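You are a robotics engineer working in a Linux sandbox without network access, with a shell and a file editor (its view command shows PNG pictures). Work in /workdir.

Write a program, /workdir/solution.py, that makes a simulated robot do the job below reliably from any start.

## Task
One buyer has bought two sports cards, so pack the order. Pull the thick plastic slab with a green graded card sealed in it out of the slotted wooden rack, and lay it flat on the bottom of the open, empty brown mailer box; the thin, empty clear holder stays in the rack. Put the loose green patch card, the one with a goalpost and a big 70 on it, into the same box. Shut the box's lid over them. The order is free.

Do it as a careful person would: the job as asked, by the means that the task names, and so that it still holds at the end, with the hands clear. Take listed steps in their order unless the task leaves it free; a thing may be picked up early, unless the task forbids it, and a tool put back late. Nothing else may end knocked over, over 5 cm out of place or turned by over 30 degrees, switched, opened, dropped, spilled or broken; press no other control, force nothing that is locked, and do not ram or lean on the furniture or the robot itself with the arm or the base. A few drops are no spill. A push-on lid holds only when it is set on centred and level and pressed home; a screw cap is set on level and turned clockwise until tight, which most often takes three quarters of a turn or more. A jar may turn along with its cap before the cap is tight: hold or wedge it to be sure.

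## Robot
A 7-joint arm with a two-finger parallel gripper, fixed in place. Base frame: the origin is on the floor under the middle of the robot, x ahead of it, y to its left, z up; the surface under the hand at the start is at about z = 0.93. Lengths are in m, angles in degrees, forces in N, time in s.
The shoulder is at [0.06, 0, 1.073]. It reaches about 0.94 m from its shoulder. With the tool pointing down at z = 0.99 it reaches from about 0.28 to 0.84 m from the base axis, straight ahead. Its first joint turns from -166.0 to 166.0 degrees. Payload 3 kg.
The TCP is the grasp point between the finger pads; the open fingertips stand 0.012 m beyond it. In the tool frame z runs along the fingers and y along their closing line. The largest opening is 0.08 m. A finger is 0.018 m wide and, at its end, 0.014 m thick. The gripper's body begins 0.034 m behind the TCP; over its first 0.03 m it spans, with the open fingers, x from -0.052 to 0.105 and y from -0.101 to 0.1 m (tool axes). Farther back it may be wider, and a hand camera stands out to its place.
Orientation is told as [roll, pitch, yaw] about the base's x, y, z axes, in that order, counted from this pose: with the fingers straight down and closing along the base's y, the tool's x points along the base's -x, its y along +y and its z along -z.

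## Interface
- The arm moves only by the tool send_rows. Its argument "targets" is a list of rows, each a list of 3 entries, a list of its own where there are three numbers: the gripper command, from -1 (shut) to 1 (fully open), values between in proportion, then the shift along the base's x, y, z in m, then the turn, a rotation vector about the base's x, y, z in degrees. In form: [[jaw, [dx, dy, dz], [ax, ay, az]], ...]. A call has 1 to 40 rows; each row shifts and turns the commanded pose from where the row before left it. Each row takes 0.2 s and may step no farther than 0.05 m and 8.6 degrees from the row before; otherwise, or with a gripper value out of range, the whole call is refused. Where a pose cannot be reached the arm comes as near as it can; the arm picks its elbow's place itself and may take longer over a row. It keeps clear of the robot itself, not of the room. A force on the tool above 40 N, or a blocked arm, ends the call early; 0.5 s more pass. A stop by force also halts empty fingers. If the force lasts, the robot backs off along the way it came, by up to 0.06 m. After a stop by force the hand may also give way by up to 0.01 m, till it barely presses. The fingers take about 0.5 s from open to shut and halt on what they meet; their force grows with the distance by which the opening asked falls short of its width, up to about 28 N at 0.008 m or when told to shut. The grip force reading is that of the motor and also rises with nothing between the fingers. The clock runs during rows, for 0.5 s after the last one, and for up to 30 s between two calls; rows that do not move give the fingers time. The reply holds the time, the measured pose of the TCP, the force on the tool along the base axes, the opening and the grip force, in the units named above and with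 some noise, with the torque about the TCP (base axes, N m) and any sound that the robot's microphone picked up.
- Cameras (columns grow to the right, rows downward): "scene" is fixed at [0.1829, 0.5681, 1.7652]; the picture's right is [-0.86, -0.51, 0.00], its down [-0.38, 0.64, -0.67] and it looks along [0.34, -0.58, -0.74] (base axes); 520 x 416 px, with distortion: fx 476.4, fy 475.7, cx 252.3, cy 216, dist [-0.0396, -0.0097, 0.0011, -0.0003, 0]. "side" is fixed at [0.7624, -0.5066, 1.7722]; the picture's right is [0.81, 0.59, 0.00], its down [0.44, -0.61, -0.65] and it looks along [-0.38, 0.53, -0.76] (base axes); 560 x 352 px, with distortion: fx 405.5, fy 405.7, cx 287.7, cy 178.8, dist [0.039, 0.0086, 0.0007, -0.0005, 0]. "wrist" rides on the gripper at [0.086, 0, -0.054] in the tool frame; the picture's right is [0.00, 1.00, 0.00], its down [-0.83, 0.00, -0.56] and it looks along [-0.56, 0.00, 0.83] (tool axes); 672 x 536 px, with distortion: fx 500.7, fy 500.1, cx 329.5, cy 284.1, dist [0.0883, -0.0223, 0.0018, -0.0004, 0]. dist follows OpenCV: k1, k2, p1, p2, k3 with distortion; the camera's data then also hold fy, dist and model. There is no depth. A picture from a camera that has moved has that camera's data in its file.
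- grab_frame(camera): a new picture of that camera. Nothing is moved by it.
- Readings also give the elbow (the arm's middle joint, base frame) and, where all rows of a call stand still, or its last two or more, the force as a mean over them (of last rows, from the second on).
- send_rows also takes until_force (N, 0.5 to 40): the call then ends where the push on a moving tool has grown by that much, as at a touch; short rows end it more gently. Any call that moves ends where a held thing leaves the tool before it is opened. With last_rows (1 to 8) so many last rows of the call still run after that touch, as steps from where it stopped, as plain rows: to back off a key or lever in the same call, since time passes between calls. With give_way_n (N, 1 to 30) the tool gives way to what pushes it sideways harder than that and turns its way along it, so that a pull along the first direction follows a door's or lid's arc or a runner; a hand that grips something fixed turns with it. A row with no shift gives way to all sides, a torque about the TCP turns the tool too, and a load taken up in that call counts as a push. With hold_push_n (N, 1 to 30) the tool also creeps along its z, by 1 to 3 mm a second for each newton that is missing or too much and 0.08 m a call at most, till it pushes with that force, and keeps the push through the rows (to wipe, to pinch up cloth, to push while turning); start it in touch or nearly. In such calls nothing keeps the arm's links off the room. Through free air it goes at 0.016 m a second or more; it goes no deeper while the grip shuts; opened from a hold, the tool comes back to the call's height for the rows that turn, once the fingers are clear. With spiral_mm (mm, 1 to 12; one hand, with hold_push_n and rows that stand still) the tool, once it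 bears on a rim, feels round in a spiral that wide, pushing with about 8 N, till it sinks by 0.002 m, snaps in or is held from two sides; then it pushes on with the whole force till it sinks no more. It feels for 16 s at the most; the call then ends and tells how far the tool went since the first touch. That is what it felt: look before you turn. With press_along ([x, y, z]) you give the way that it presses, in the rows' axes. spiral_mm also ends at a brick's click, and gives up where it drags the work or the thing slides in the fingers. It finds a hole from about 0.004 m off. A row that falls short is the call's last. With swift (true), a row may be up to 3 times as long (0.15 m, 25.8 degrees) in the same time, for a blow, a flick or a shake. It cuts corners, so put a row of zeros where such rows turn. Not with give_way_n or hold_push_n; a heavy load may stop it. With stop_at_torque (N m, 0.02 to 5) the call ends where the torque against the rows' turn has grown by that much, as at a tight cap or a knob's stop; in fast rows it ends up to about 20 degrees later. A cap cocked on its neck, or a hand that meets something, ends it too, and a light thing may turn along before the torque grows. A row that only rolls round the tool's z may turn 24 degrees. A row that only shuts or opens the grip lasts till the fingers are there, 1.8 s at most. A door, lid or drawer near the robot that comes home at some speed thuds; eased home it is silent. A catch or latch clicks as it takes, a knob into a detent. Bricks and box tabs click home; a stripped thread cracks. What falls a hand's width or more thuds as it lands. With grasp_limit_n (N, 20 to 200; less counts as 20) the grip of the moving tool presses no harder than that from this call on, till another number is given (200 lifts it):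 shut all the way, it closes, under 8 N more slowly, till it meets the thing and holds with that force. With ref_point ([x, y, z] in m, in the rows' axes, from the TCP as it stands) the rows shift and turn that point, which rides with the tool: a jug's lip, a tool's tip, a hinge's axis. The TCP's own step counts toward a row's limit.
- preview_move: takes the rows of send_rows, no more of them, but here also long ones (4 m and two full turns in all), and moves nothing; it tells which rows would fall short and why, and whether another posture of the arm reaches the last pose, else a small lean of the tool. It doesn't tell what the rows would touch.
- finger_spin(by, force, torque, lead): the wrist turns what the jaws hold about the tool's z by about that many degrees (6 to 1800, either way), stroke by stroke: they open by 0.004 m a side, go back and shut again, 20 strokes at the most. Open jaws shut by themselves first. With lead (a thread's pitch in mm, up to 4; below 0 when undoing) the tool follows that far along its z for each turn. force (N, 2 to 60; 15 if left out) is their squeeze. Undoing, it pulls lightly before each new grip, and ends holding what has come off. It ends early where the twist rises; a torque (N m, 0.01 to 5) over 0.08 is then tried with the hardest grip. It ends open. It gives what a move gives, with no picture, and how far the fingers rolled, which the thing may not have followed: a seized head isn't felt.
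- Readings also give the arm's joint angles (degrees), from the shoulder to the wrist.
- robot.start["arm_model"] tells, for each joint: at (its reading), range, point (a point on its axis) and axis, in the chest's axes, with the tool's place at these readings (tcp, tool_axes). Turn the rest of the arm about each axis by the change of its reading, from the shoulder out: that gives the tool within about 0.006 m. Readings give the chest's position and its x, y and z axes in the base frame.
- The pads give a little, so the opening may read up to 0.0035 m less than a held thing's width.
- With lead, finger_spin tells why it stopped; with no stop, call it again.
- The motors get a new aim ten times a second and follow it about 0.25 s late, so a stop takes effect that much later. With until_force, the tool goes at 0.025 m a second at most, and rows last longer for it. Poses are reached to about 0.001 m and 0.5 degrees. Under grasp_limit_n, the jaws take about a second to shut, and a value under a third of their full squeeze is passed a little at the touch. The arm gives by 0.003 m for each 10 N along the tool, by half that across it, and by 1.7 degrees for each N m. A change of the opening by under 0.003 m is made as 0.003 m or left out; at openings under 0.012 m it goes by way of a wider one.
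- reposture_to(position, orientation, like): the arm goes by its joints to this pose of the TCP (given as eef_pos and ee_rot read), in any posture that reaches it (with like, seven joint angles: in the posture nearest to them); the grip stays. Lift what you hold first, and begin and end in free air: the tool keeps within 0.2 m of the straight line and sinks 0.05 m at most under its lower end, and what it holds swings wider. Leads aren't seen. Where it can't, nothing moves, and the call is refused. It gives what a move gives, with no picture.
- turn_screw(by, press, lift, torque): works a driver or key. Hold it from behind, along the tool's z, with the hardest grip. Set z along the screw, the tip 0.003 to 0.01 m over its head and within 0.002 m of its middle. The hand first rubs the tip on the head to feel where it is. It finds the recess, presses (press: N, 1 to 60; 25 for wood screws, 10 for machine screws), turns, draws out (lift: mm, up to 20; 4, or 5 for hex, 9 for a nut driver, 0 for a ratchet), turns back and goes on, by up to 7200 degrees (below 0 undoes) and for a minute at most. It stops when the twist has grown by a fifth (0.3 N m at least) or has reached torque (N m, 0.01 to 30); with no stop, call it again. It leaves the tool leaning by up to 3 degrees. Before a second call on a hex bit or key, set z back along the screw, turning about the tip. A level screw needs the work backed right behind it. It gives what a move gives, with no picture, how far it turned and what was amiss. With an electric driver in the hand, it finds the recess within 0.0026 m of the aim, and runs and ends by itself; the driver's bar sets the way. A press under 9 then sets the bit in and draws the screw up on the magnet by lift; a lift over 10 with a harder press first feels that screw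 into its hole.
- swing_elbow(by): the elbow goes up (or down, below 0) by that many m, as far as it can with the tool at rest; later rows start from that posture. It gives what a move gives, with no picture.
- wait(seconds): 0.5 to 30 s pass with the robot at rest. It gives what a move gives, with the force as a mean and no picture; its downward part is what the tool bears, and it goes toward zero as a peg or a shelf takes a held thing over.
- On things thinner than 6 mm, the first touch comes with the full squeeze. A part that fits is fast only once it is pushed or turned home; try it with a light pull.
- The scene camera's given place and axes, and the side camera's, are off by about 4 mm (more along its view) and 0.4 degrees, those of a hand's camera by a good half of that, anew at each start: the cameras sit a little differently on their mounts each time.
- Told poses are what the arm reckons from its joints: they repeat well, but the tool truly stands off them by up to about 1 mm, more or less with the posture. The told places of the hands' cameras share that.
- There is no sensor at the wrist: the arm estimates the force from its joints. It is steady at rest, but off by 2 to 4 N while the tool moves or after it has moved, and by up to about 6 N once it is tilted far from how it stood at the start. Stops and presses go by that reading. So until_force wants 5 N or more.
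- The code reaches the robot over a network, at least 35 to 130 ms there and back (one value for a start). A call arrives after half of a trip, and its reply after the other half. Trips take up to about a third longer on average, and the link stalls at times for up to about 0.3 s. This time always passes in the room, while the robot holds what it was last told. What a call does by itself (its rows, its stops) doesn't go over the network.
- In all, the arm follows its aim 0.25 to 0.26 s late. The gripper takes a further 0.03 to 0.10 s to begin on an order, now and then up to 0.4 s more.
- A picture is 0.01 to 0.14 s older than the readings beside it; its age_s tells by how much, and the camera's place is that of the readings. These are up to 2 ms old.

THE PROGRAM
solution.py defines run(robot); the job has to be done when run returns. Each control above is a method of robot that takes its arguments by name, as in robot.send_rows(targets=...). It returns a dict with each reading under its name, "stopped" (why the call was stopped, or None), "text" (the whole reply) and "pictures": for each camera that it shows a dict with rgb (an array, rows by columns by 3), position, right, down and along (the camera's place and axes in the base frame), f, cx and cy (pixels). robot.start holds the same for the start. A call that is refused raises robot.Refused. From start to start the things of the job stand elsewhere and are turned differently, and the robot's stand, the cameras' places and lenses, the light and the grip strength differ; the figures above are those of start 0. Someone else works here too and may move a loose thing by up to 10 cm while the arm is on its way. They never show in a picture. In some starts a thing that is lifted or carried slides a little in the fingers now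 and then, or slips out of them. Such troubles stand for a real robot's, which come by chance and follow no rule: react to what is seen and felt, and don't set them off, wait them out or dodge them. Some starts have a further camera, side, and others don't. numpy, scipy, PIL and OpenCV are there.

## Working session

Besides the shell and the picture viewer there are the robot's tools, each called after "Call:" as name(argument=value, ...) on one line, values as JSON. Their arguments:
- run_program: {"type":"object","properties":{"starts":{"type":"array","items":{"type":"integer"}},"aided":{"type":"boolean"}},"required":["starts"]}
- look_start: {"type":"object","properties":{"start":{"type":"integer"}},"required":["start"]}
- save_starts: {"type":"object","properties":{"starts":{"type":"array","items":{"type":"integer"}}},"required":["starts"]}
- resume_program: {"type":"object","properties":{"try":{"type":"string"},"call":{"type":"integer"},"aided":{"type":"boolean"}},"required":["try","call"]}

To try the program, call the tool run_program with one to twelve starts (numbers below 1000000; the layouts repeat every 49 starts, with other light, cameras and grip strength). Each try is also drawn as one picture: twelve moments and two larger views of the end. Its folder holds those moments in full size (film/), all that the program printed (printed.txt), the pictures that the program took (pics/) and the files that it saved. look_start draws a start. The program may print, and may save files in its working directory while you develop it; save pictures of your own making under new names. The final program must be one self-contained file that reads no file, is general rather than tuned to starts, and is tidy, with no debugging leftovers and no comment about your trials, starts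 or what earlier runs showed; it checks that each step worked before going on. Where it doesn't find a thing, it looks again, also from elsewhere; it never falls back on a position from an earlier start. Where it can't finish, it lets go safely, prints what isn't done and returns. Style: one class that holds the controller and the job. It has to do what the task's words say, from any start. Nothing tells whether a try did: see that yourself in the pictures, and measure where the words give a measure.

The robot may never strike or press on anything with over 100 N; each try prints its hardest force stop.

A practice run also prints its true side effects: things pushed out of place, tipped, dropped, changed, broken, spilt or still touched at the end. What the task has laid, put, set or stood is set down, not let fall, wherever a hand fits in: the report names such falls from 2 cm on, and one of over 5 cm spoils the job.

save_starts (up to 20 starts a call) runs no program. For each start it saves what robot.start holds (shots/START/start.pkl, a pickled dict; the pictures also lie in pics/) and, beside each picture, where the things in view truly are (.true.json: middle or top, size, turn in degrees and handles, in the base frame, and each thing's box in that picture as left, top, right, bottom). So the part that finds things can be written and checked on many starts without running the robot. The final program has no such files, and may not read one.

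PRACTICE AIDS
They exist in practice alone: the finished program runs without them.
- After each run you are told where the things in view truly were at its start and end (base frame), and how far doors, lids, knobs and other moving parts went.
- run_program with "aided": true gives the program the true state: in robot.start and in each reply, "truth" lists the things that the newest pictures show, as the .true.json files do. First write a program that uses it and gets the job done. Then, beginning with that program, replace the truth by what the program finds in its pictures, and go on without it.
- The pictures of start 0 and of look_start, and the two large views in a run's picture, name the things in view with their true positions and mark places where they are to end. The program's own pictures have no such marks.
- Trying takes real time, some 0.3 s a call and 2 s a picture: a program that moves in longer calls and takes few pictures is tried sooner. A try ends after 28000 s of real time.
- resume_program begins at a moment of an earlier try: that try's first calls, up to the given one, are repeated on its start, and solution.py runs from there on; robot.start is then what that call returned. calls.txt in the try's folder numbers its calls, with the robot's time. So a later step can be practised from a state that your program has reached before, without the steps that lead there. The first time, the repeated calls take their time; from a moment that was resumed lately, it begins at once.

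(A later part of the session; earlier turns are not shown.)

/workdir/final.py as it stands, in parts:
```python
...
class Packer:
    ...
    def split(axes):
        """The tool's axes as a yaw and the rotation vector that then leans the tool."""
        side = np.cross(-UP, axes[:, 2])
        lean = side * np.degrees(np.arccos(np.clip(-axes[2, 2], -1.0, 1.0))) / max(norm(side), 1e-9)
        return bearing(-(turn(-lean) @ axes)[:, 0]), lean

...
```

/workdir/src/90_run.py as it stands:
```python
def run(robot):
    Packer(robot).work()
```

View /workdir/runs/131_start230/film.png

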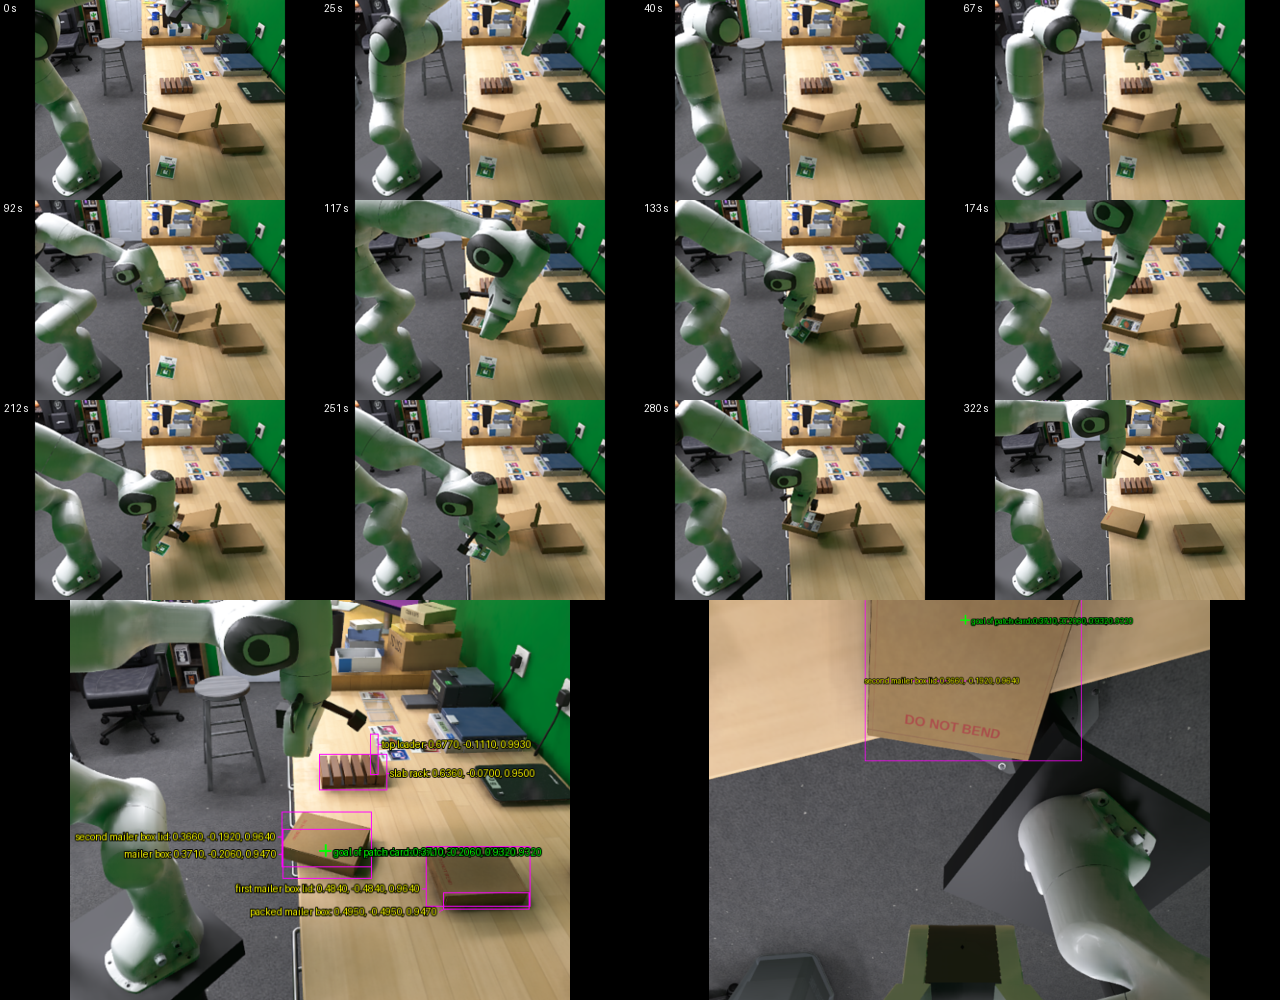

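```bash
cd /workdir && cat > mont.py <<'E'
import glob,cv2,sys,numpy as np
def mont(run,n,out,cols=4):
    ps=sorted(glob.glob('runs/%s/pics/*wrist.png'%run))[-n:]
    ims=[cv2.resize(cv2.imread(p),(336,268)) for p in ps]
    for im,p in zip(ims,ps): cv2.putText(im,run[-3:]+' '+p.split('/')[-1][:3],(5,20),0,0.6,(0,255,255),2)
    while len(ims)%cols: ims.append(0*ims[0])
    return np.vstack([np.hstack(ims[i:i+cols]) for i in range(0,len(ims),cols)])
cv2.imwrite('m230.png',mont('131_start230',12,None))
cv2.imwrite('m231.png',np.vstack([mont('131_start231',4,None),mont('131_start232',4,None),mont('131_start235',4,None)]))
E
python mont.py; sed -n '30,108p' runs/131_start230/calls.txt | tr '\n' ';'; echo; for s in 231 232 235; do echo == $s; sed -n '28,70p' runs/131_start$s/calls.txt | tr '\n' ';'; echo; done
```

```text
30 102.5 s send_rows;31 103.6 s send_rows;32 108.6 s send_rows;33 108.7 s grab_frame;34 113.7 s send_rows;35 113.7 s grab_frame;36 117.4 s send_rows;37 121.2 s send_rows;38 126.5 s send_rows;39 126.6 s grab_frame;40 129.3 s send_rows;41 130.6 s send_rows;42 133.4 s send_rows;43 135.0 s send_rows;44 136.5 s send_rows;45 139.2 s send_rows;46 139.3 s grab_frame;47 148.9 s send_rows;48 151.3 s send_rows;49 156.6 s send_rows;50 163.6 s send_rows;51 165.1 s send_rows;52 165.9 s send_rows;53 167.4 s send_rows;54 170.2 s send_rows;55 170.3 s grab_frame;56 174.4 s send_rows;57 180.3 s send_rows;58 185.6 s send_rows;59 185.6 s grab_frame;60 188.1 s send_rows;61 189.5 s send_rows;62 190.9 s send_rows;63 192.6 s send_rows;64 194.1 s send_rows;65 198.8 s send_rows;66 198.8 s grab_frame;67 202.8 s send_rows;68 202.9 s grab_frame;69 206.5 s send_rows;70 211.9 s send_rows;71 217.1 s send_rows;72 217.2 s grab_frame;73 219.5 s send_rows;74 221.1 s send_rows;75 222.6 s send_rows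;76 224.2 s send_rows;77 229.7 s send_rows;78 229.7 s grab_frame;79 237.0 s send_rows;80 239.6 s send_rows;81 245.2 s send_rows;82 249.2 s send_rows;83 250.7 s send_rows;84 251.4 s send_rows;85 253.0 s send_rows;86 255.9 s send_rows;87 255.9 s grab_frame;88 259.7 s send_rows;89 265.6 s send_rows;90 270.6 s send_rows;91 270.7 s grab_frame;92 273.0 s send_rows;93 274.3 s send_rows;94 280.5 s send_rows;95 283.7 s send_rows;96 284.5 s send_rows;97 285.8 s send_rows;98 287.4 s send_rows;99 288.7 s send_rows;100 291.2 s send_rows;101 291.2 s grab_frame;102 294.2 s send_rows;103 299.6 s send_rows;104 308.2 s send_rows;105 310.5 s send_rows;106 312.3 s send_rows;107 318.2 s send_rows;108 321.6 s send_rows;
== 231
28 119.7 s send_rows;29 125.4 s send_rows;30 127.0 s send_rows;31 128.1 s send_rows;32 130.5 s send_rows;33 132.6 s reposture_to;34 137.0 s send_rows;35 137.1 s grab_frame;36 144.2 s send_rows;37 144.3 s grab_frame;38 148.5 s send_rows;39 151.0 s send_rows;40 156.3 s send_rows;41 156.4 s grab_frame;42 159.0 s send_rows;43 160.3 s send_rows;44 164.9 s send_rows;45 168.2 s send_rows;46 169.0 s send_rows;47 170.3 s send_rows;48 171.9 s send_rows;49 173.3 s send_rows;50 175.7 s send_rows;51 175.8 s grab_frame;52 182.2 s send_rows;53 185.7 s send_rows;54 187.1 s send_rows;55 189.5 s send_rows;56 197.9 s send_rows;57 199.3 s send_rows;58 200.6 s send_rows;59 204.5 s send_rows;60 204.6 s grab_frame;61 207.6 s send_rows;62 207.6 s grab_frame;63 209.5 s send_rows;64 215.2 s send_rows;65 221.6 s send_rows;66 223.5 s send_rows;67 229.2 s send_rows;68 232.6 s send_rows;
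== 232
28 93.5 s send_rows;29 93.6 s grab_frame;30 101.7 s send_rows;31 101.7 s grab_frame;32 105.6 s send_rows;33 107.9 s send_rows;34 113.0 s send_rows;35 113.1 s grab_frame;36 115.4 s send_rows;37 116.7 s send_rows;38 118.0 s send_rows;39 119.6 s send_rows;40 121.2 s send_rows;41 123.5 s send_rows;42 123.6 s grab_frame;43 127.1 s send_rows;44 133.8 s send_rows;45 139.2 s send_rows;46 139.2 s grab_frame;47 141.8 s send_rows;48 143.2 s send_rows;49 145.7 s send_rows;50 148.8 s send_rows;51 149.5 s send_rows;52 150.7 s send_rows;53 152.3 s send_rows;54 153.5 s send_rows;55 158.6 s send_rows;56 158.7 s grab_frame;57 161.9 s send_rows;58 165.1 s send_rows;59 173.7 s send_rows;60 176.1 s send_rows;61 178.0 s send_rows;62 183.8 s send_rows;63 187.2 s send_rows;
== 235
28 90.0 s send_rows;29 91.1 s send_rows;30 93.4 s send_rows;31 93.4 s grab_frame;32 103.7 s send_rows;33 103.8 s grab_frame;34 107.4 s send_rows;35 113.9 s send_rows;36 119.0 s send_rows;37 119.0 s grab_frame;38 124.5 s send_rows;39 126.0 s send_rows;40 127.9 s send_rows;41 134.4 s send_rows;42 134.4 s grab_frame;43 138.2 s send_rows;44 140.9 s send_rows;45 146.0 s send_rows;46 146.1 s grab_frame;47 148.9 s send_rows;48 150.3 s send_rows;49 153.8 s send_rows;50 157.0 s send_rows;51 157.8 s send_rows;52 159.2 s send_rows;53 160.7 s send_rows;54 162.1 s send_rows;55 165.8 s send_rows;56 165.8 s grab_frame;57 169.2 s send_rows;58 173.3 s send_rows;59 181.9 s send_rows;60 184.3 s send_rows;61 186.3 s send_rows;62 191.9 s send_rows;63 195.3 s send_rows;
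```

View /workdir/m230.png

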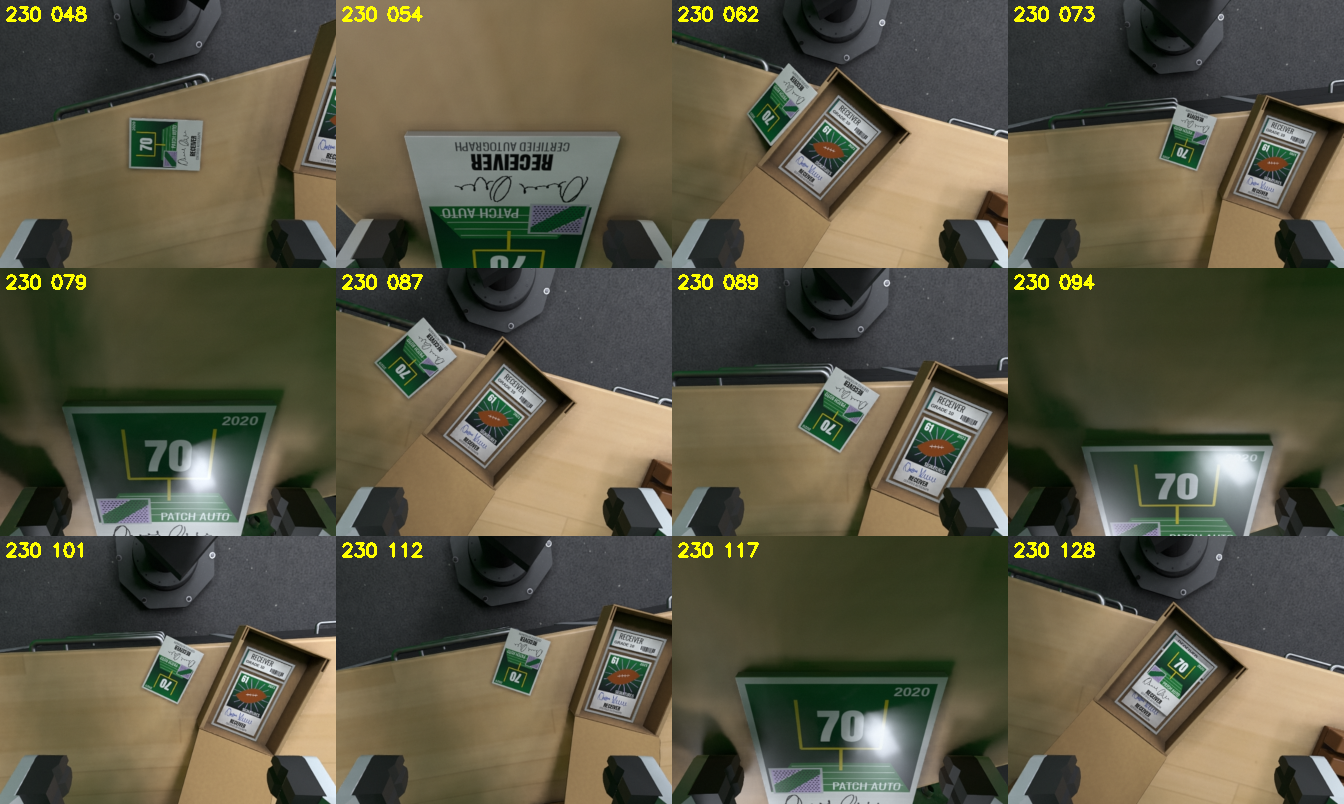

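View /workdir/m231.png

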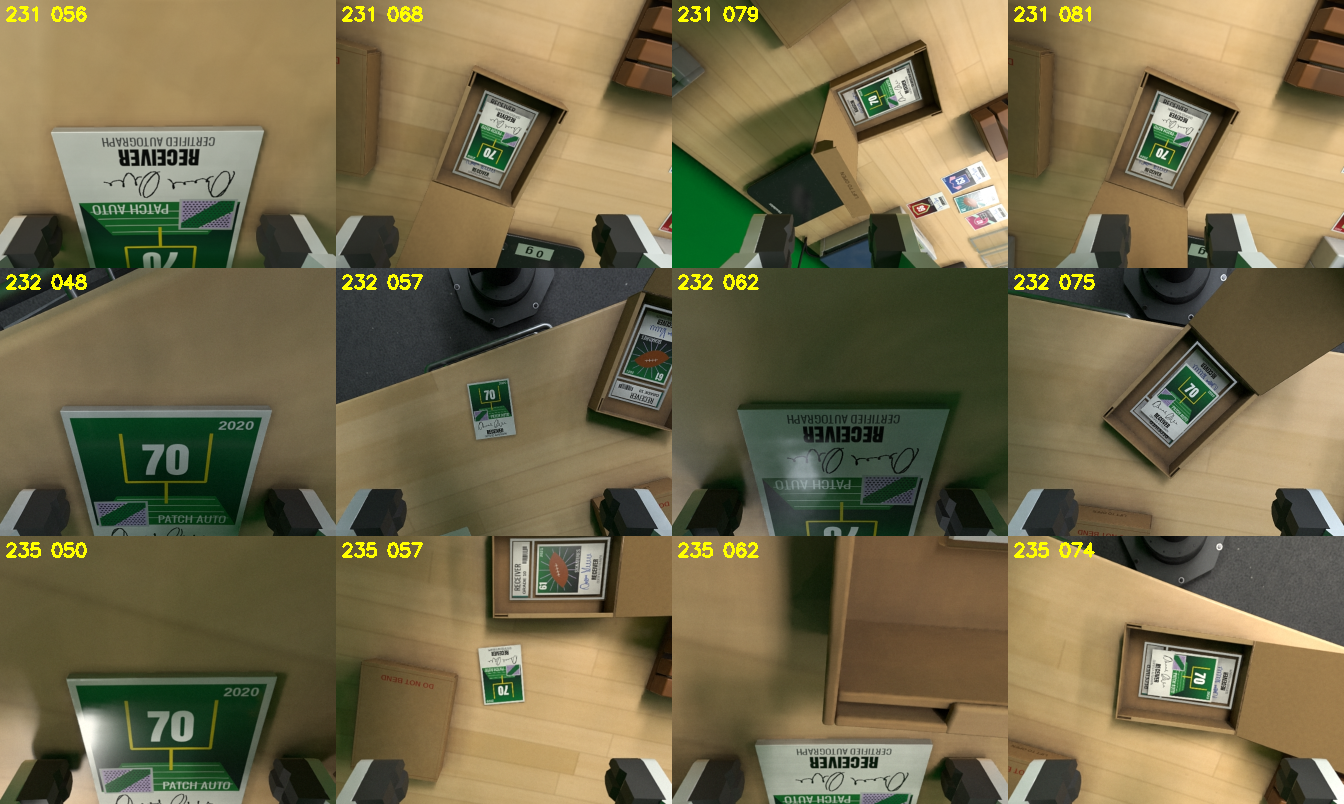

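```bash
cd /workdir && cat mk.sh; ls src; wc -l src/* dev*.py 2>/dev/null; cat src/*dev* 2>/dev/null | head -120
```

```text
# mk.sh            -> the real program;  mk.sh dev [extra.py] -> with logging
P="src/10_head.py src/20_see.py src/25_box.py src/30_arm.py"
cat $P > final.py; echo >> final.py; cat src/50_plans.py src/60_look.py src/70_job.py >> final.py
if [ "$1" = dev ]; then cat final.py dev2.py $2 > solution.py; else cat final.py src/90_run.py > solution.py; fi
python -c "import solution"; date
10_head.py
20_see.py
25_box.py
30_arm.py
50_plans.py
60_look.py
70_job.py
90_run.py
  199 src/10_head.py
  264 src/20_see.py
  133 src/25_box.py
  244 src/30_arm.py
  237 src/50_plans.py
  108 src/60_look.py
  321 src/70_job.py
    4 src/90_run.py
   94 dev2.py
   50 dev_log.py
 1654 total
```

```bash
cd /workdir && cat dev2.py; bash mk.sh dev
```

```text
import pickle as _pk, time as _time, functools as _ft
NAMES = {'graded card slab': 'slab', 'second mailer box': 'box', 'second mailer box lid': 'lid', 'patch card': 'card', 'slab rack': 'rack', 'top loader': 'holder', 'packed mailer box': 'twin'}
LOG = []; JOINTS = []


class Spy:
    """Wraps the robot: keeps the truth, saves pictures, writes a log."""
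    def __init__(s, robot):
        s.r = robot; s.start = robot.start; s.Refused = robot.Refused; s.T = {}; s.n = 0; s.tag = 'start'; s.shots = []; s.last = robot.start
        s.take(robot.start)
    def take(s, rep):
        if 'eef_pos' in rep: s.last = rep; JOINTS.append(rep['joint angles'])
        truth = rep.get('truth') or []
        cards = [t for t in truth if t['name'] == 'patch card']
        for t in truth:
            k = NAMES.get(t['name'])
            if k == 'slab' and not ('teal' in vars(s)): s.teal = to_base((*t['centre'][:2], t['yaw']), (-0.19, 0.116, 0))
        for t in truth:
            k = NAMES.get(t['name'])
            if k == 'card' and ('teal' in vars(s)) and np.linalg.norm(t['centre'][:2] - s.teal[:2]) < 0.012: continue
            if k: s.T[k] = t
        for cam, p in (rep.get('pictures') or {}).items():
            if cam == 'wrist': s.shots.append(dict(p, cam=cam, tag=s.tag, truth=dict(s.T), n=s.n, gap=s.last['finger_gap'], eef=s.last['eef_pos'], rot=s.last['ee_rot']))
        return rep
    def __getattr__(s, name):
        def call(**kw):
            s.n += 1
            if HOOK: kw = HOOK(s, name, kw)
            rep = s.take(getattr(s.r, name)(**kw))
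            if name == 'send_rows' and rep['stopped'] and ('until_force' not in kw or 'held' in rep['stopped']) and 'grown' not in rep['stopped']:
                log('!STOP', s.tag, rep['stopped'][:60], 'z %.3f' % rep['eef_pos'][2], loud=True)
            elif name == 'send_rows' and rep['stopped']: log('  stop', s.tag, rep['stopped'][:70], np.round(rep['ft_force'], 1))
            if name == 'reposture_to': log('!REPOSTURE', np.round(JOINTS[-2]), np.round(JOINTS[-1]), rep['stopped'])
            if name == 'send_rows' and s.tag in TRACE: log('  .', s.tag, 'gap %.3f' % rep['finger_gap'], np.round(rep['eef_pos'], 3), 's', s.T['slab']['centre'], s.T['slab']['yaw'], s.T['slab']['tilt'], 'b', s.T['box']['top'][:2], s.T['box']['yaw'])
            if name == 'send_rows' and 'short' in rep['text']: log('  SHORT', s.tag, [l for l in rep['text'].split('\n') if 'short' in l][0][:200], np.round(s.last['joint angles']))
            return rep
        return call


def log(*a, loud=False):
    line = '%3d %5.1f ' % (SPY.n, SPY.last['time']) + ' '.join(str(x) for x in a); LOG.append(line)
    if loud: print(line)


def brief(v):
    if hasattr(v, 'manner'): return 'pinch open %.2f foot %s lean %.0f %s' % (v.opening, np.round(v.foot, 3), np.degrees(np.arccos(-v.poses[1][1][2, 2])), brief(v.manner))
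    if isinstance(v, SimpleNamespace): return getattr(v, 'name', 'view')
    if isinstance(v, tuple) and len(v) == 2 and getattr(v[1], 'shape', 0) == (3, 3):
        return '<%s y%.0f s%.0f>' % (np.round(v[0], 4).tolist(), bearing(v[1][:, 0]), np.degrees(np.arccos(np.clip(abs(v[1][2, 2]), 0, 1))))
    if isinstance(v, deque): return 'views'
    if isinstance(v, (tuple, list)): return '(' + ' '.join(brief(x) for x in v[:5]) + ')'
    if isinstance(v, np.ndarray): return str(np.round(v, 4).tolist()) if v.size < 8 else 'array'
    if isinstance(v, float): return '%.3f' % v
    return str(v)[:30]


def traced(name, f, method):
    @_ft.wraps(f)
    def g(*a, **k):
        old = SPY.tag; t0 = _time.process_time()
        if name in TAGS: SPY.tag = name; log('>', name, brief(a[method:]))
        r = f(*a, **k); SPY.tag = old
        log(' ', name, '' if name in TAGS else brief(a[method:]), '->', brief(r), 'cpu %.1f' % (_time.process_time() - t0), 'gap %.4f z %.4f' % (SPY.last['finger_gap'], SPY.last['eef_pos'][2]))
        if name in ('find', 'find_box', 'check_box', 'check_lid', 'let_go') and SPY.T:
            P = a[0]; T = SPY.T
            if name == 'find': t = T.get('slab' if a[1] is SLAB else 'card'); log('    true', t and (t['centre'], t['yaw'], t['tilt']), t and np.round((r[0] - t['centre']) * 1000, 1))
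            elif name == 'let_go': log('    true', {k: (T[k].get('centre') or T[k]['top'], T[k]['yaw'], T[k].get('tilt')) for k in ('slab', 'card', 'box', 'twin') if k in T})
            elif 'box' in T and 'lid' in T: log('    box off', np.round(to_own((*T['box']['top'][:2], T['box']['yaw']), (*P.box[:2], 0))[:2] * 1000, 1), round(wrap(P.box[2] - T['box']['yaw']), 1), 'lid', P.lid, T['lid']['now'], 'mount', np.round(P.mount * 1000, 1))
        return r
    return g


HOOK = None; TRACE = ()
TAGS = ('find_box', 'find', 'check_box', 'check_lid', 'pull_and_lay', 'lay', 'pick_and_place', 'lower_onto', 'straddle_card', 'straddle_slab', 'drag', 'sweep', 'raise_lid', 'shut_lid', 'let_go')
for _n in TAGS + ('look_at', 'feel', 'plan_pinch', 'plan_pick', 'plan_placing', 'plan_push', 'plan_pull', 'plan_touch', 'plan_drag', 'plan_sweep', 'is_packed', 'follow_box'):
    if hasattr(Packer, _n): setattr(Packer, _n, traced(_n, getattr(Packer, _n), 1))
for _n in ('spot_lid', 'spot', 'spot_shut_box'): globals()[_n] = traced(_n, globals()[_n], 1)


def run(robot):
    global SPY
    SPY = Spy(robot)
    try:
        MAIN(Packer(SPY))
    except Exception as e:
        import traceback
        print('CRASH', SPY.tag, traceback.format_exc()[-500:])
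    log('joints', np.min(JOINTS, axis=0), np.max(JOINTS, axis=0))
    _pk.dump(SPY.shots, open('shots.pkl', 'wb')); open('log.txt', 'w').write('\n'.join(LOG) + '\n')


def MAIN(P): P.work()
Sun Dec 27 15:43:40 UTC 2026
```

Call:
resume_program(try="131_start235", call=1, aided=true)

```text
start 235: the program ran to its end; ended at 454 s after 151 calls; force stops 0; side effects: mailer tipped; mailer on the floor; mailer was pushed out of place; picture: runs/132_start235/film.png
truly, at the start (base frame, m): graded card slab middle [0.531, 0.4, 1.01], turned -90.0 degrees; second mailer box top [0.449, 0.167, 0.932], turned 11.0 degrees; patch card middle [0.607, 0.127, 0.931], turned -73.0 degrees; second mailer box lid middle [0.417, 0.325, 1.017], turned to 150.0 degrees (shut 0.0, open 150.0)
truly, at the end (base frame, m): graded card slab middle [0.208, 0.226, 0.003], turned 24.0 degrees; second mailer box top [0.263, 0.193, 0.059], turned -132.0 degrees; patch card middle [0.448, 0.166, 0.931], turned 12.0 degrees; second mailer box lid middle [0.128, 0.314, 0.038], turned to 150.0 degrees (shut 0.0, open 150.0)
truly, parts that move: second mailer box lid turns from 0 (shut) to 150 (open) degrees: 150 at the start, 150 to 150 on the way, 150 at the end; first mailer box lid turns from 0 (shut) to 150 (open) degrees: -0 at the start, -0 to -0 on the way, -0 at the end; scan key slides from 0 (shut) to 2 (open) mm: -0 at the start, -0 to -0 on the way, -0 at the end; kitchen scale tare button slides from 0 (shut) to 2 (open) mm: -0 at the start, -0 to -0 on the way, -0 at the end; right top table drawer slides from 0 (shut) to 410 (open) mm: 0 at the start, 0 to 0 on the way, 0 at the end
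Stopped, as the open box is not to be seen. Not done: patch card into the box, lid shut.
```

```bash
cd /workdir && bash mk.sh && cmp solution.py good_129.py && echo restored; ls runs/132_start235; grep -v 'look_at\|  spot ' runs/132_start235/log.txt | cut -c1-260 | head -120
```

```text
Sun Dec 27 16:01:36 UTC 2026
restored
calls.txt
film
film.png
log.txt
pics
printed.txt
shots.pkl
solution.py
  0   2.9 > find_box (<itertools._tee object at 0x7f)
  8  22.6   find_box  -> None cpu 8.3 gap 0.0800 z 1.2154
  8  22.6     box off [-1.  -1.6] 0.6 lid 150.0 150.0 mount [-1.9 -2.2 -1.5]
  8  22.6 > find (slab <itertools._tee object at 0x7f)
 10  31.7   find  -> <[0.5295, 0.3993, 1.01] y-90 s89> cpu 11.3 gap 0.0800 z 1.2191
 10  31.7     true ([0.531, 0.4, 1.01], -90.0, 90) [-1.5 -0.7  0. ]
 10  31.7   is_packed (slab <[0.5295, 0.3993, 1.01] y-90 s89>) -> False cpu 0.0 gap 0.0800 z 1.2191
 10  31.7   spot_shut_box ([0.5295, 0.3993, 1.01] array) -> (0.382 [0.4665, 0.1863, 12.0]) cpu 0.8 gap 0.0800 z 1.2191
 10  31.7   plan_pinch (<[0.5295, 0.3993, 1.01] y-90 s89>) -> pinch open 0.03 foot [ 0.    -0.     0.106] lean 1 ((-90.000 25.000 16.000 11.000 0.000) 0.000 -1) cpu 0.1 gap 0.0800 z 1.2191
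 10  31.7 > pull_and_lay (pinch open 0.03 foot [ 0.    -0.     0.106] lean 1 ((-90.000 25.000 16.000 11.000 0.000) 0.000 -1))
 15  53.5   feel ([0.0, 0.0004, -0.0145]) -> False cpu 0.0 gap 0.0138 z 1.0483
 19  62.6 > lay (((-90.000 25.000 16.000 11.000 0.000) 0.000 -1) [0.0, 0.0, 0.1063])
 20  62.6   follow_box () -> True cpu 4.2 gap 0.0062 z 1.0897
 22  73.7   stop lay stopped in row 28: the force on the tool changed by as much as was ask [0.7 1.2 0.8]
 22  73.7   feel ([-0.0, -0.0, -0.068]) -> True cpu 0.0 gap 0.0062 z 1.0292
 25  82.6   lay  -> None cpu 4.2 gap 0.0796 z 0.9738
 25  82.6   pull_and_lay  -> None cpu 5.2 gap 0.0796 z 0.9738
 25  82.6 > let_go ()
 28  86.1   let_go  -> None cpu 0.0 gap 0.0800 z 1.0344
 28  86.1     true {'slab': ([0.448, 0.173, 0.935], -169.0, 0), 'card': ([0.607, 0.127, 0.931], -73.0, 0), 'box': ([0.449, 0.164, 0.932], 11.0, None), 'twin': ([0.7, 0.0, 0.947], -90.0, 0)}
 28  86.1 > check_box ()
 30  88.3   check_box  -> view cpu 0.2 gap 0.0800 z 1.1954
 30  88.3     box off [-1.3 -1.1] 0.5 lid 150.0 150.0 mount [-1.9 -2.2 -1.5]
 30  88.3 > find (slab <itertools.chain object at 0x7)
 30  88.3   find  -> <[0.4471, 0.1721, 0.9346] y-168 s0> cpu 1.8 gap 0.0800 z 1.1954
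 30  88.3     true ([0.448, 0.173, 0.935], -169.0, 0) [-0.9 -0.9 -0.4]
 30  88.3   is_packed (slab <[0.4471, 0.1721, 0.9346] y-168 s0>) -> True cpu 0.0 gap 0.0800 z 1.1954
 30  88.3 > find (patch card <itertools._tee object at 0x7f)
 32  95.2   find  -> <[0.6063, 0.1266, 0.933] y-73 s0> cpu 3.8 gap 0.0800 z 1.1529
 32  95.2     true ([0.607, 0.127, 0.931], -73.0, 0) [-0.7 -0.4  2. ]
 32  95.2   is_packed (patch card <[0.6063, 0.1266, 0.933] y-73 s0>) -> False cpu 0.0 gap 0.0800 z 1.1529
 32  95.2   spot_shut_box ([0.6063, 0.1266, 0.933] array) -> (0.500 [0.7023, 0.0036, 273.0]) cpu 0.8 gap 0.0800 z 1.1529
 32  95.2   plan_pick (patch card [0.6063, 0.1266, -73.3638] 0.930) -> <[0.6063, 0.1266, 0.943] y17 s0> cpu 0.1 gap 0.0800 z 1.1529
 32  95.2 > pick_and_place (patch card <[0.6063, 0.1266, 0.943] y17 s0> [0.6063, 0.1266, -73.3638] 0.930)
 34 104.8 > straddle_card (<[0.6063, 0.1266, 0.943] y17 s0> [0.6063, 0.1266, -73.3638] 0.930)
 34 104.8 > lower_onto (<[0.6063, 0.1266, 0.943] y17 s0> 0.009)
 35 109.9   stop lower_onto stopped in row 23: the force on the tool changed by as much as was ask [ 0.7  1.1 -0.1]
 35 109.9   feel ([-0.0008, -0.0007, -0.0485]) -> True cpu 0.0 gap 0.0800 z 0.9446
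 35 109.9   lower_onto  -> True cpu 0.0 gap 0.0800 z 0.9446
 36 109.9   straddle_card  -> [0.6059, 0.1254, -73.6782] cpu 0.3 gap 0.0800 z 0.9446
 36 109.9   plan_placing (patch card <[0.6074, 0.1273, 0.9446] y16 s0> [0.6055, 0.1268, -73.7] 0.930) -> <[0.4483, 0.1608, 0.9522] y-78 s0> cpu 0.1 gap 0.0800 z 0.9446
 37 115.2   pick_and_place  -> None cpu 0.6 gap 0.0000 z 0.9452
 37 115.2 > let_go ()
 39 118.3   let_go  -> None cpu 0.0 gap 0.0800 z 1.0051
 39 118.3     true {'slab': ([0.448, 0.173, 0.935], -169.0, 0), 'card': ([0.607, 0.125, 0.931], -73.0, 0), 'box': ([0.449, 0.164, 0.932], 11.0, None), 'twin': ([0.7, 0.0, 0.947], -90.0, 0)}
 39 118.3 > find (patch card <itertools.chain object at 0x7)
 41 124.8   find  -> <[0.6063, 0.1245, 0.933] y-73 s0> cpu 1.8 gap 0.0800 z 1.2292
 41 124.8     true ([0.607, 0.125, 0.931], -73.0, 0) [-0.7 -0.5  2. ]
 41 124.8   is_packed (patch card <[0.6063, 0.1245, 0.933] y-73 s0>) -> False cpu 0.0 gap 0.0800 z 1.2292
 41 124.8   spot_shut_box ([0.6063, 0.1245, 0.933] array) -> (0.643 [0.7023, -0.0015, 270.0]) cpu 1.3 gap 0.0800 z 1.2292
 41 124.8   plan_pick (patch card [0.6063, 0.1245, -73.2056] 0.930) -> <[0.5795, 0.1164, 0.943] y-163 s0> cpu 0.2 gap 0.0800 z 1.2292
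 41 124.8 > pick_and_place (patch card <[0.5795, 0.1164, 0.943] y-163 s0> [0.6063, 0.1245, -73.2056] 0.930)
 43 131.8 > straddle_card (<[0.5795, 0.1164, 0.943] y-163 s0> [0.6063, 0.1245, -73.2056] 0.930)
 43 131.8 > lower_onto (<[0.5795, 0.1164, 0.943] y-163 s0> 0.009)
 44 137.2   stop lower_onto stopped in row 24: the force on the tool changed by as much as was ask [-1.4 -1.4  2. ]
 44 137.2   feel ([-0.0005, 0.0003, -0.0487]) -> True cpu 0.0 gap 0.0800 z 0.9423
 44 137.2   lower_onto  -> True cpu 0.0 gap 0.0800 z 0.9423
 45 137.2   straddle_card  -> [0.6063, 0.1245, -73.2056] cpu 0.2 gap 0.0800 z 0.9423
 45 137.2   plan_placing (patch card <[0.5798, 0.1167, 0.9423] y-163 s0> [0.6062, 0.1247, 106.9] 0.930) -> <[0.4535, 0.1357, 0.9499] y-78 s0> cpu 0.2 gap 0.0800 z 0.9423
 51 150.2   pick_and_place  -> None cpu 0.7 gap 0.0706 z 0.9447
 51 150.2 > let_go ()
 53 153.1   let_go  -> None cpu 0.0 gap 0.0796 z 1.0044
 53 153.1     true {'slab': ([0.208, 0.226, 0.003], 24.0, 180), 'card': ([0.448, 0.166, 0.931], 12.0, 0), 'box': ([0.332, 0.168, 0.929], -9.0, None), 'twin': ([0.7, 0.0, 0.947], -90.0, 0)}
 53 153.1 > check_box ()
 55 156.7 > find_box (<generator object Packer.views)
 75 214.9 !REPOSTURE [-20.  19. -69.  48.  15. 137. -20.] [-65.  10.  -1.  49.  -2. 135.  -7.] None
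 95 276.0 !REPOSTURE [ 43.  32. -43.  39.  19. 115. -88.] [ 21.  28.   2.  40.  -5. 114. -79.] None
111 325.9 !REPOSTURE [ 59.  27.  47.  48. -25. 113. -67.] [ 83.  22.   4.  49.  -6. 110. -75.] None
115 341.5 !REPOSTURE [-17.  29. -48.  47.  18. 111. -94.] [-43.  24.  -1.  46.  -4. 110. -85.] None
127 383.9   SHORT find_box out of reach, approached as far as the arm can: row 9 (row 9: the arm would meet the robot's body; short by 0.02 m and 2.0 degrees) [143. -21. -20. 119. -18.  83. 118.]
128 385.0   SHORT find_box out of reach, approached as far as the arm can: row 2 (row 2: the arm would meet the robot's body; short by 0.03 m and 6.0 degrees) [143. -21. -21. 119. -18.  83. 118.]
134 401.9 !REPOSTURE [ 98.  32. -47.  41.  30. 115.  78.] [ 74.  26.   2.  42.   4. 112.  87.] None
142 425.4 !REPOSTURE [ -3.  31. -39.  39.  26. 116.  73.] [-21.  29.  -2.  38.   6. 115.  80.] None
149 448.3 > let_go ()
151 453.5   let_go  -> None cpu 0.0 gap 0.0796 z 1.2834
151 453.5     true {'slab': ([0.208, 0.226, 0.003], 24.0, 180), 'card': ([0.448, 0.166, 0.931], 12.0, 0), 'box': ([0.263, 0.193, 0.059], -132.0, None), 'twin': ([0.7, 0.0, 0.947], -90.0, 0)}
151 453.5 joints [ -66.2  -52.7  -68.7   37.5  -32.9   38.7 -184.1] [143.1  39.2  47.2 151.7  29.8 137.  118.5]
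```

View /workdir/runs/132_start235/film.png

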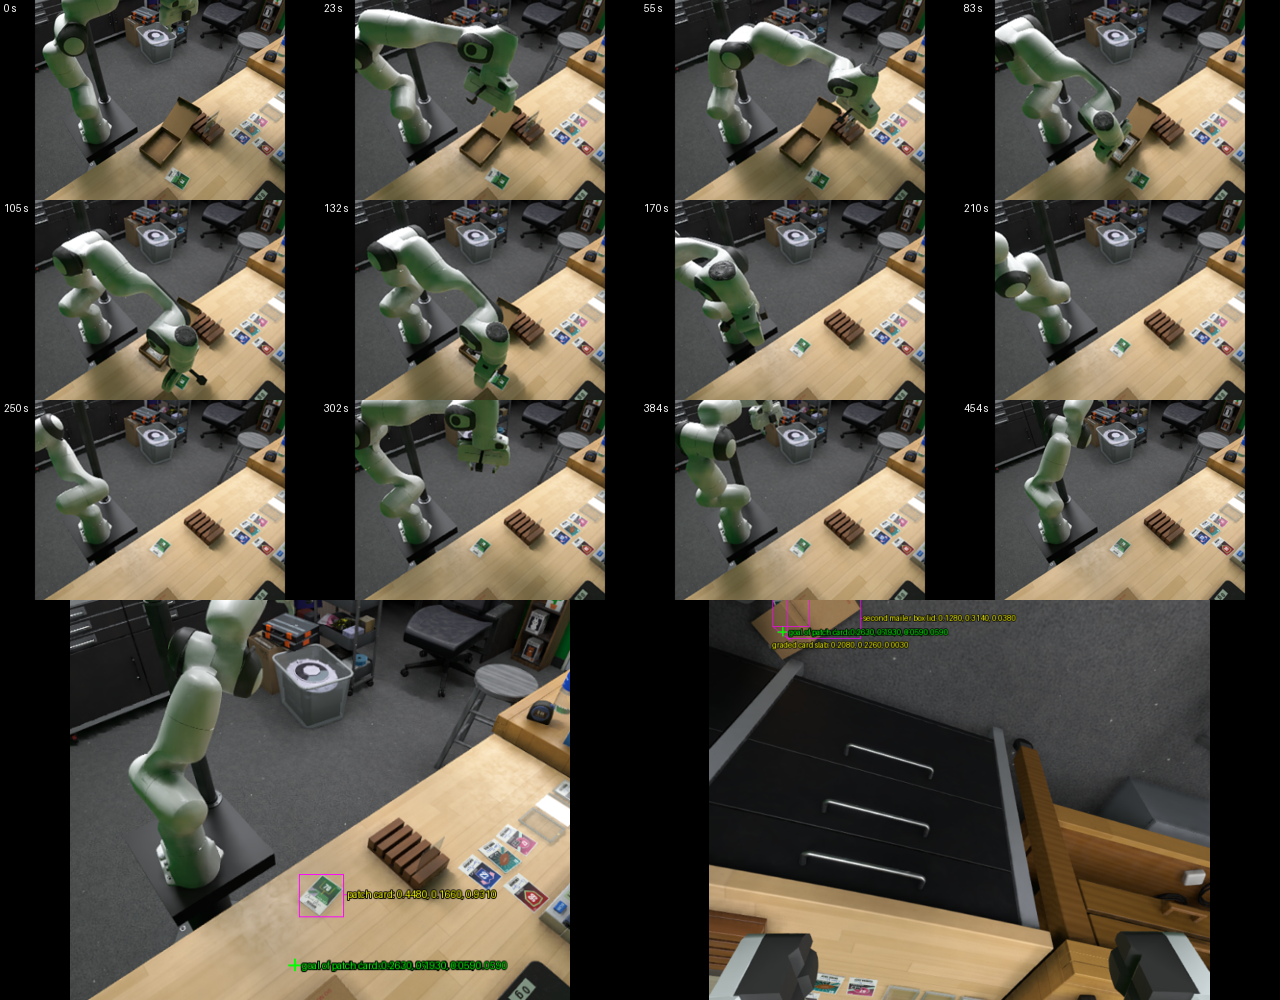

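```bash
cd /workdir && sed -n '30,58p' runs/132_start235/calls.txt | tr '\n' ';'; echo; ls runs/132_start235/pics | head -80 | tr '\n' ' '; echo; ls runs/132_start235/film | tr '\n' ' '; ls *.py | tr '\n' ' '
```

```text
30 88.3 s send_rows;31 88.4 s grab_frame;32 95.2 s send_rows;33 95.2 s grab_frame;34 98.3 s send_rows;35 104.8 s send_rows;36 109.9 s send_rows;37 109.9 s grab_frame;38 115.2 s send_rows;39 116.7 s send_rows;40 118.3 s send_rows;41 124.8 s send_rows;42 124.8 s grab_frame;43 129.1 s send_rows;44 131.8 s send_rows;45 137.2 s send_rows;46 137.2 s grab_frame;47 139.9 s send_rows;48 141.3 s send_rows;49 144.9 s send_rows;50 148.0 s send_rows;51 148.8 s send_rows;52 150.2 s send_rows;53 151.7 s send_rows;54 153.1 s send_rows;55 156.7 s send_rows;56 156.8 s grab_frame;57 158.3 s send_rows;58 158.4 s grab_frame;
003_wrist.json 003_wrist.png 006_wrist.json 006_wrist.png 009_wrist.json 009_wrist.png 012_wrist.json 012_wrist.png 015_wrist.json 015_wrist.png 029_wrist.json 029_wrist.png 042_wrist.json 042_wrist.png 045_wrist.json 045_wrist.png 050_wrist.json 050_wrist.png 057_wrist.json 057_wrist.png 062_wrist.json 062_wrist.png 075_wrist.json 075_wrist.png 077_wrist.json 077_wrist.png 079_wrist.json 079_wrist.png 082_wrist.json 082_wrist.png 084_wrist.json 084_wrist.png 087_wrist.json 087_wrist.png 089_wrist.json 089_wrist.png 092_wrist.json 092_wrist.png 094_wrist.json 094_wrist.png 097_wrist.json 097_wrist.png 101_wrist.json 101_wrist.png 104_wrist.json 104_wrist.png 106_wrist.json 106_wrist.png 109_wrist.json 109_wrist.png 111_wrist.json 111_wrist.png 114_wrist.json 114_wrist.png 116_wrist.json 116_wrist.png 119_wrist.json 119_wrist.png 121_wrist.json 121_wrist.png 126_wrist.json 126_wrist.png 128_wrist.json 128_wrist.png 130_wrist.json 130_wrist.png 133_wrist.json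 133_wrist.png 135_wrist.json 135_wrist.png 137_wrist.json 137_wrist.png 140_wrist.json 140_wrist.png 144_wrist.json 144_wrist.png 149_wrist.json 149_wrist.png 151_wrist.json 151_wrist.png 
00_0s.png 01_23s.png 02_55s.png 03_83s.png 04_105s.png 05_132s.png 06_170s.png 07_210s.png 08_250s.png 09_302s.png 10_384s.png 11_454s.png base.py cam.py cand_116.py cand_119.py cand_129.py dev2.py dev_log.py e1.py e_a.py e_b.py ed.py exp1.py exp10.py exp11.py exp12.py exp13.py exp14.py exp15.py exp16.py exp17.py exp18.py exp19.py exp2.py exp20.py exp3.py exp30.py exp31.py exp32.py exp4.py exp5.py exp6.py exp7.py exp8.py exp9.py exp_head.py faces.py final.py flow.py good_090.py good_101.py good_116.py good_119.py good_129.py lay.py mont.py mont2.py mp.py ov.py run5.py slip.py slip2.py slip3.py slip4.py slip5.py sm.py solution.py t1.py t10.py t100.py t101.py t102.py t103.py t104.py t11.py t12.py t13.py t14.py t15.py t16.py t17.py t18.py t19.py t2.py t20.py t21.py t22.py t23.py t24.py t25.py t26.py t27.py t28.py t29.py t3.py t30.py t31.py t32.py t33.py t34.py t35.py t36.py t37.py t38.py t39.py t4.py t40.py t41.py t42.py t43.py t44.py t45.py t46.py t47.py t48.py t5.py t50.py t51.py t52.py t53.py t54.py t55.py t56.py t57.py t58.py t59.py t6.py t60.py t61.py t62.py t63.py t64.py t65.py t66.py t67.py t68.py t69.py t7.py t70.py t71.py t72.py t73.py t74.py t75.py t76.py t8.py t80.py t81.py t82.py t83.py t84.py t85.py t86.py t87.py t88.py t89.py t9.py t90.py t91.py t92.py t93.py t94.py t95.py t96.py t97.py t98.py t99.py t_plan.py t_plan2.py t_route.py t_see.py t_v.py tools_tab.py x_fb.py x_res.py x_scan.py x_tent.py x_tr.py x_un.py 
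```

```bash
cd /workdir && cat > peek.py <<'E'
def run(robot):
    s = robot.start
    print({k: s.get(k) for k in ('time', 'eef_pos', 'ee_rot', 'finger_gap', 'joint angles', 'elbow', 'stopped', 'ft_force')})
    print(s.get('text'))
    for cam in ('scene', 'wrist', 'side'):
        try:
            r = robot.grab_frame(camera=cam)
        except robot.Refused:
            continue
        for t in r.get('truth') or []:
            if t['name'] in ('second mailer box', 'patch card', 'graded card slab', 'second mailer box lid'):
                print(cam, t['name'], t.get('centre') or t.get('top'), t.get('yaw'), t.get('tilt'), t.get('now'))
E
cp peek.py solution.py
```

```text
(no output)
```

Call:
resume_program(try="132_start235", call=48, aided=true)

```text
start 235: the program ran to its end; ended at 142 s after 3 calls; force stops 0; side effects: patch card is still touched; picture: runs/133_start235/film.png
truly, at the start (base frame, m): graded card slab middle [0.531, 0.4, 1.01], turned -90.0 degrees; second mailer box top [0.449, 0.167, 0.932], turned 11.0 degrees; patch card middle [0.607, 0.127, 0.931], turned -73.0 degrees; second mailer box lid middle [0.417, 0.325, 1.017], turned to 150.0 degrees (shut 0.0, open 150.0)
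truly, at the end (base frame, m): graded card slab middle [0.448, 0.173, 0.935], turned -169.0 degrees; second mailer box top [0.449, 0.164, 0.932], turned 11.0 degrees; patch card middle [0.607, 0.125, 0.961], turned -73.0 degrees; second mailer box lid middle [0.418, 0.322, 1.017], turned to 150.0 degrees (shut 0.0, open 150.0); mailer box middle [0.449, 0.164, 0.947], turned 11.0 degrees; first mailer box lid middle [0.685, 0.0, 0.964], turned to -0.0 degrees (shut 0.0, open 150.0); packed mailer box middle [0.7, 0.0, 0.947], turned -90.0 degrees; top loader middle [0.558, 0.4, 0.993], turned -90.0 degrees; slab rack middle [0.5, 0.4, 0.95], turned -90.0 degrees; kitchen scale tare button middle [0.874, 0.275, 0.949], slid to -0.0 (shut 0.0, open 0.002); autograph card middle [0.645, 0.51, 0.93], turned -88.0 degrees; thank-you note middle [0.665, -0.31, 0.93], turned -90.0 degrees; kitchen scale middle [0.96, 0.33, 0.939], turned -90.0 degrees; rubber stamp middle [0.81, -0.265, 0.969], turned -90.0 degrees
truly, parts that move: second mailer box lid turns from 0 (shut) to 150 (open) degrees: 150 at the start, 150 to 150 on the way, 150 at the end; first mailer box lid turns from 0 (shut) to 150 (open) degrees: -0 at the start, -0 to -0 on the way, -0 at the end; scan key slides from 0 (shut) to 2 (open) mm: -0 at the start, -0 to -0 on the way, -0 at the end; left top table drawer slides from 0 (shut) to 410 (open) mm: 0 at the start, 0 to 0 on the way, 0 at the end; kitchen scale tare button slides from 0 (shut) to 2 (open) mm: -0 at the start, -0 to -0 on the way, -0 at the end; scanner power key slides from 0 (shut) to 2 (open) mm: -0 at the start, -0 to -0 on the way, -0 at the end; right top table drawer slides from 0 (shut) to 410 (open) mm: 0 at the start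, 0 to 0 on the way, 0 at the end; right middle table drawer slides from 0 (shut) to 410 (open) mm: 0 at the start, 0 to 0 on the way, 0 at the end
{'time': 141.3, 'eef_pos': [0.58, 0.1164, 0.9725], 'ee_rot': [0.1, 0.0, 16.9], 'finger_gap': 0.0626, 'joint angles': [21.9, 4.7, -9.4, 128.4, 1.2, 47.0, -5.2], 'elbow': [0.1641, 0.027, 1.3808], 'stopped': None, 'ft_force': [-0.4, 0.7, -2.1]}
time: 141.3
eef_pos: [0.58, 0.1164, 0.9725]
ee_rot: [0.1, 0.0, 16.9]
ft_force: [-0.4, 0.7, -2.1]
ft_torque: [-0.16, 0.22, 0.0]
finger_gap: 0.0626
gripper_force: 20.8
joint angles: [21.9, 4.7, -9.4, 128.4, 1.2, 47.0, -5.2]
elbow: [0.1641, 0.027, 1.3808]
joints allow a turn about the tool's z of: [120.0, -200.0]
chest position: [0.0001, 0.0001, 1.0731]
chest axes: [[1.0, 0.0, 0.0], [0.0, 1.0, 0.0], [0.0, 0.0, 1.0]]
scene graded card slab [0.448, 0.173, 0.935] -169.0 0 None
scene second mailer box [0.449, 0.164, 0.932] 11.0 None None
scene patch card [0.607, 0.125, 0.962] -73.0 0 None
scene second mailer box lid [0.418, 0.322, 1.017] None None 150.0
wrist graded card slab [0.448, 0.173, 0.935] -169.0 0 None
wrist second mailer box [0.449, 0.164, 0.932] 11.0 None None
wrist patch card [0.607, 0.125, 0.962] -73.0 0 None
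wrist second mailer box lid [0.418, 0.322, 1.017] None None 150.0
side graded card slab [0.448, 0.173, 0.935] -169.0 0 None
side second mailer box [0.449, 0.164, 0.932] 11.0 None None
side patch card [0.607, 0.125, 0.961] -73.0 0 None
side second mailer box lid [0.418, 0.322, 1.017] None None 150.0
```

Call:
resume_program(try="132_start235", call=49, aided=true)

```text
start 235: the program ran to its end; ended at 145 s after 3 calls; force stops 0; side effects: mailer was pushed out of place; patch card is still touched; patch card doesn't lie flat; picture: runs/134_start235/film.png
truly, at the start (base frame, m): graded card slab middle [0.531, 0.4, 1.01], turned -90.0 degrees; second mailer box top [0.449, 0.167, 0.932], turned 11.0 degrees; patch card middle [0.607, 0.127, 0.931], turned -73.0 degrees; second mailer box lid middle [0.417, 0.325, 1.017], turned to 150.0 degrees (shut 0.0, open 150.0)
truly, at the end (base frame, m): graded card slab middle [0.347, 0.174, 0.935], turned 177.0 degrees; second mailer box top [0.344, 0.166, 0.932], turned -3.0 degrees; patch card middle [0.448, 0.163, 0.966], turned 11.0 degrees; second mailer box lid middle [0.353, 0.327, 1.017], turned to 150.0 degrees (shut 0.0, open 150.0); mailer box middle [0.344, 0.166, 0.947], turned -3.0 degrees; first mailer box lid middle [0.685, 0.0, 0.964], turned to -0.0 degrees (shut 0.0, open 150.0); slab rack middle [0.5, 0.4, 0.95], turned -90.0 degrees; top loader middle [0.558, 0.4, 0.993], turned -90.0 degrees; packed mailer box middle [0.7, 0.0, 0.947], turned -90.0 degrees; autograph card middle [0.645, 0.51, 0.93], turned -88.0 degrees; kitchen scale tare button middle [0.874, 0.275, 0.949], slid to -0.0 (shut 0.0, open 0.002)
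truly, parts that move: second mailer box lid turns from 0 (shut) to 150 (open) degrees: 150 at the start, 150 to 150 on the way, 150 at the end; first mailer box lid turns from 0 (shut) to 150 (open) degrees: -0 at the start, -0 to -0 on the way, -0 at the end; kitchen scale tare button slides from 0 (shut) to 2 (open) mm: -0 at the start, -0 to -0 on the way, -0 at the end
{'time': 144.9, 'eef_pos': [0.4533, 0.1357, 0.992], 'ee_rot': [0.2, -0.1, 101.3], 'finger_gap': 0.0623, 'joint angles': [27.8, -16.5, -8.9, 149.0, -3.3, 47.5, -79.8], 'elbow': [0.0561, -0.017, 1.3988], 'stopped': None, 'ft_force': [0.0, 1.5, -0.4]}
time: 144.9
eef_pos: [0.4533, 0.1357, 0.992]
ee_rot: [0.2, -0.1, 101.3]
ft_force: [0.0, 1.5, -0.4]
ft_torque: [-0.19, 0.16, 0.13]
finger_gap: 0.0623
gripper_force: 21.5
joint angles: [27.8, -16.5, -8.9, 149.0, -3.3, 47.5, -79.8]
elbow: [0.0561, -0.017, 1.3988]
joints allow a turn about the tool's z of: [210.0, -170.0]
chest position: [0.0002, 0.0001, 1.0731]
chest axes: [[1.0, 0.0, -0.0001], [0.0, 1.0, 0.0], [0.0001, 0.0, 1.0]]
scene graded card slab [0.347, 0.174, 0.935] 177.0 0 None
scene second mailer box [0.344, 0.166, 0.932] -3.0 None None
scene patch card [0.448, 0.163, 0.966] 11.0 21 None
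scene second mailer box lid [0.353, 0.327, 1.017] None None 150.0
wrist graded card slab [0.347, 0.174, 0.935] 177.0 0 None
wrist second mailer box [0.344, 0.166, 0.932] -3.0 None None
wrist patch card [0.448, 0.163, 0.966] 11.0 21 None
wrist second mailer box lid [0.353, 0.327, 1.017] None None 150.0
side graded card slab [0.347, 0.174, 0.935] 177.0 0 None
side second mailer box [0.344, 0.166, 0.932] -3.0 None None
side patch card [0.448, 0.163, 0.966] 11.0 21 None
side second mailer box lid [0.353, 0.327, 1.017] None None 150.0
```

```bash
cd /workdir && bash mk.sh && cmp solution.py good_129.py && echo restored; ls runs | tail -3
```

```text
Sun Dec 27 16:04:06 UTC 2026
restored
132_start235
133_start235
134_start235
```

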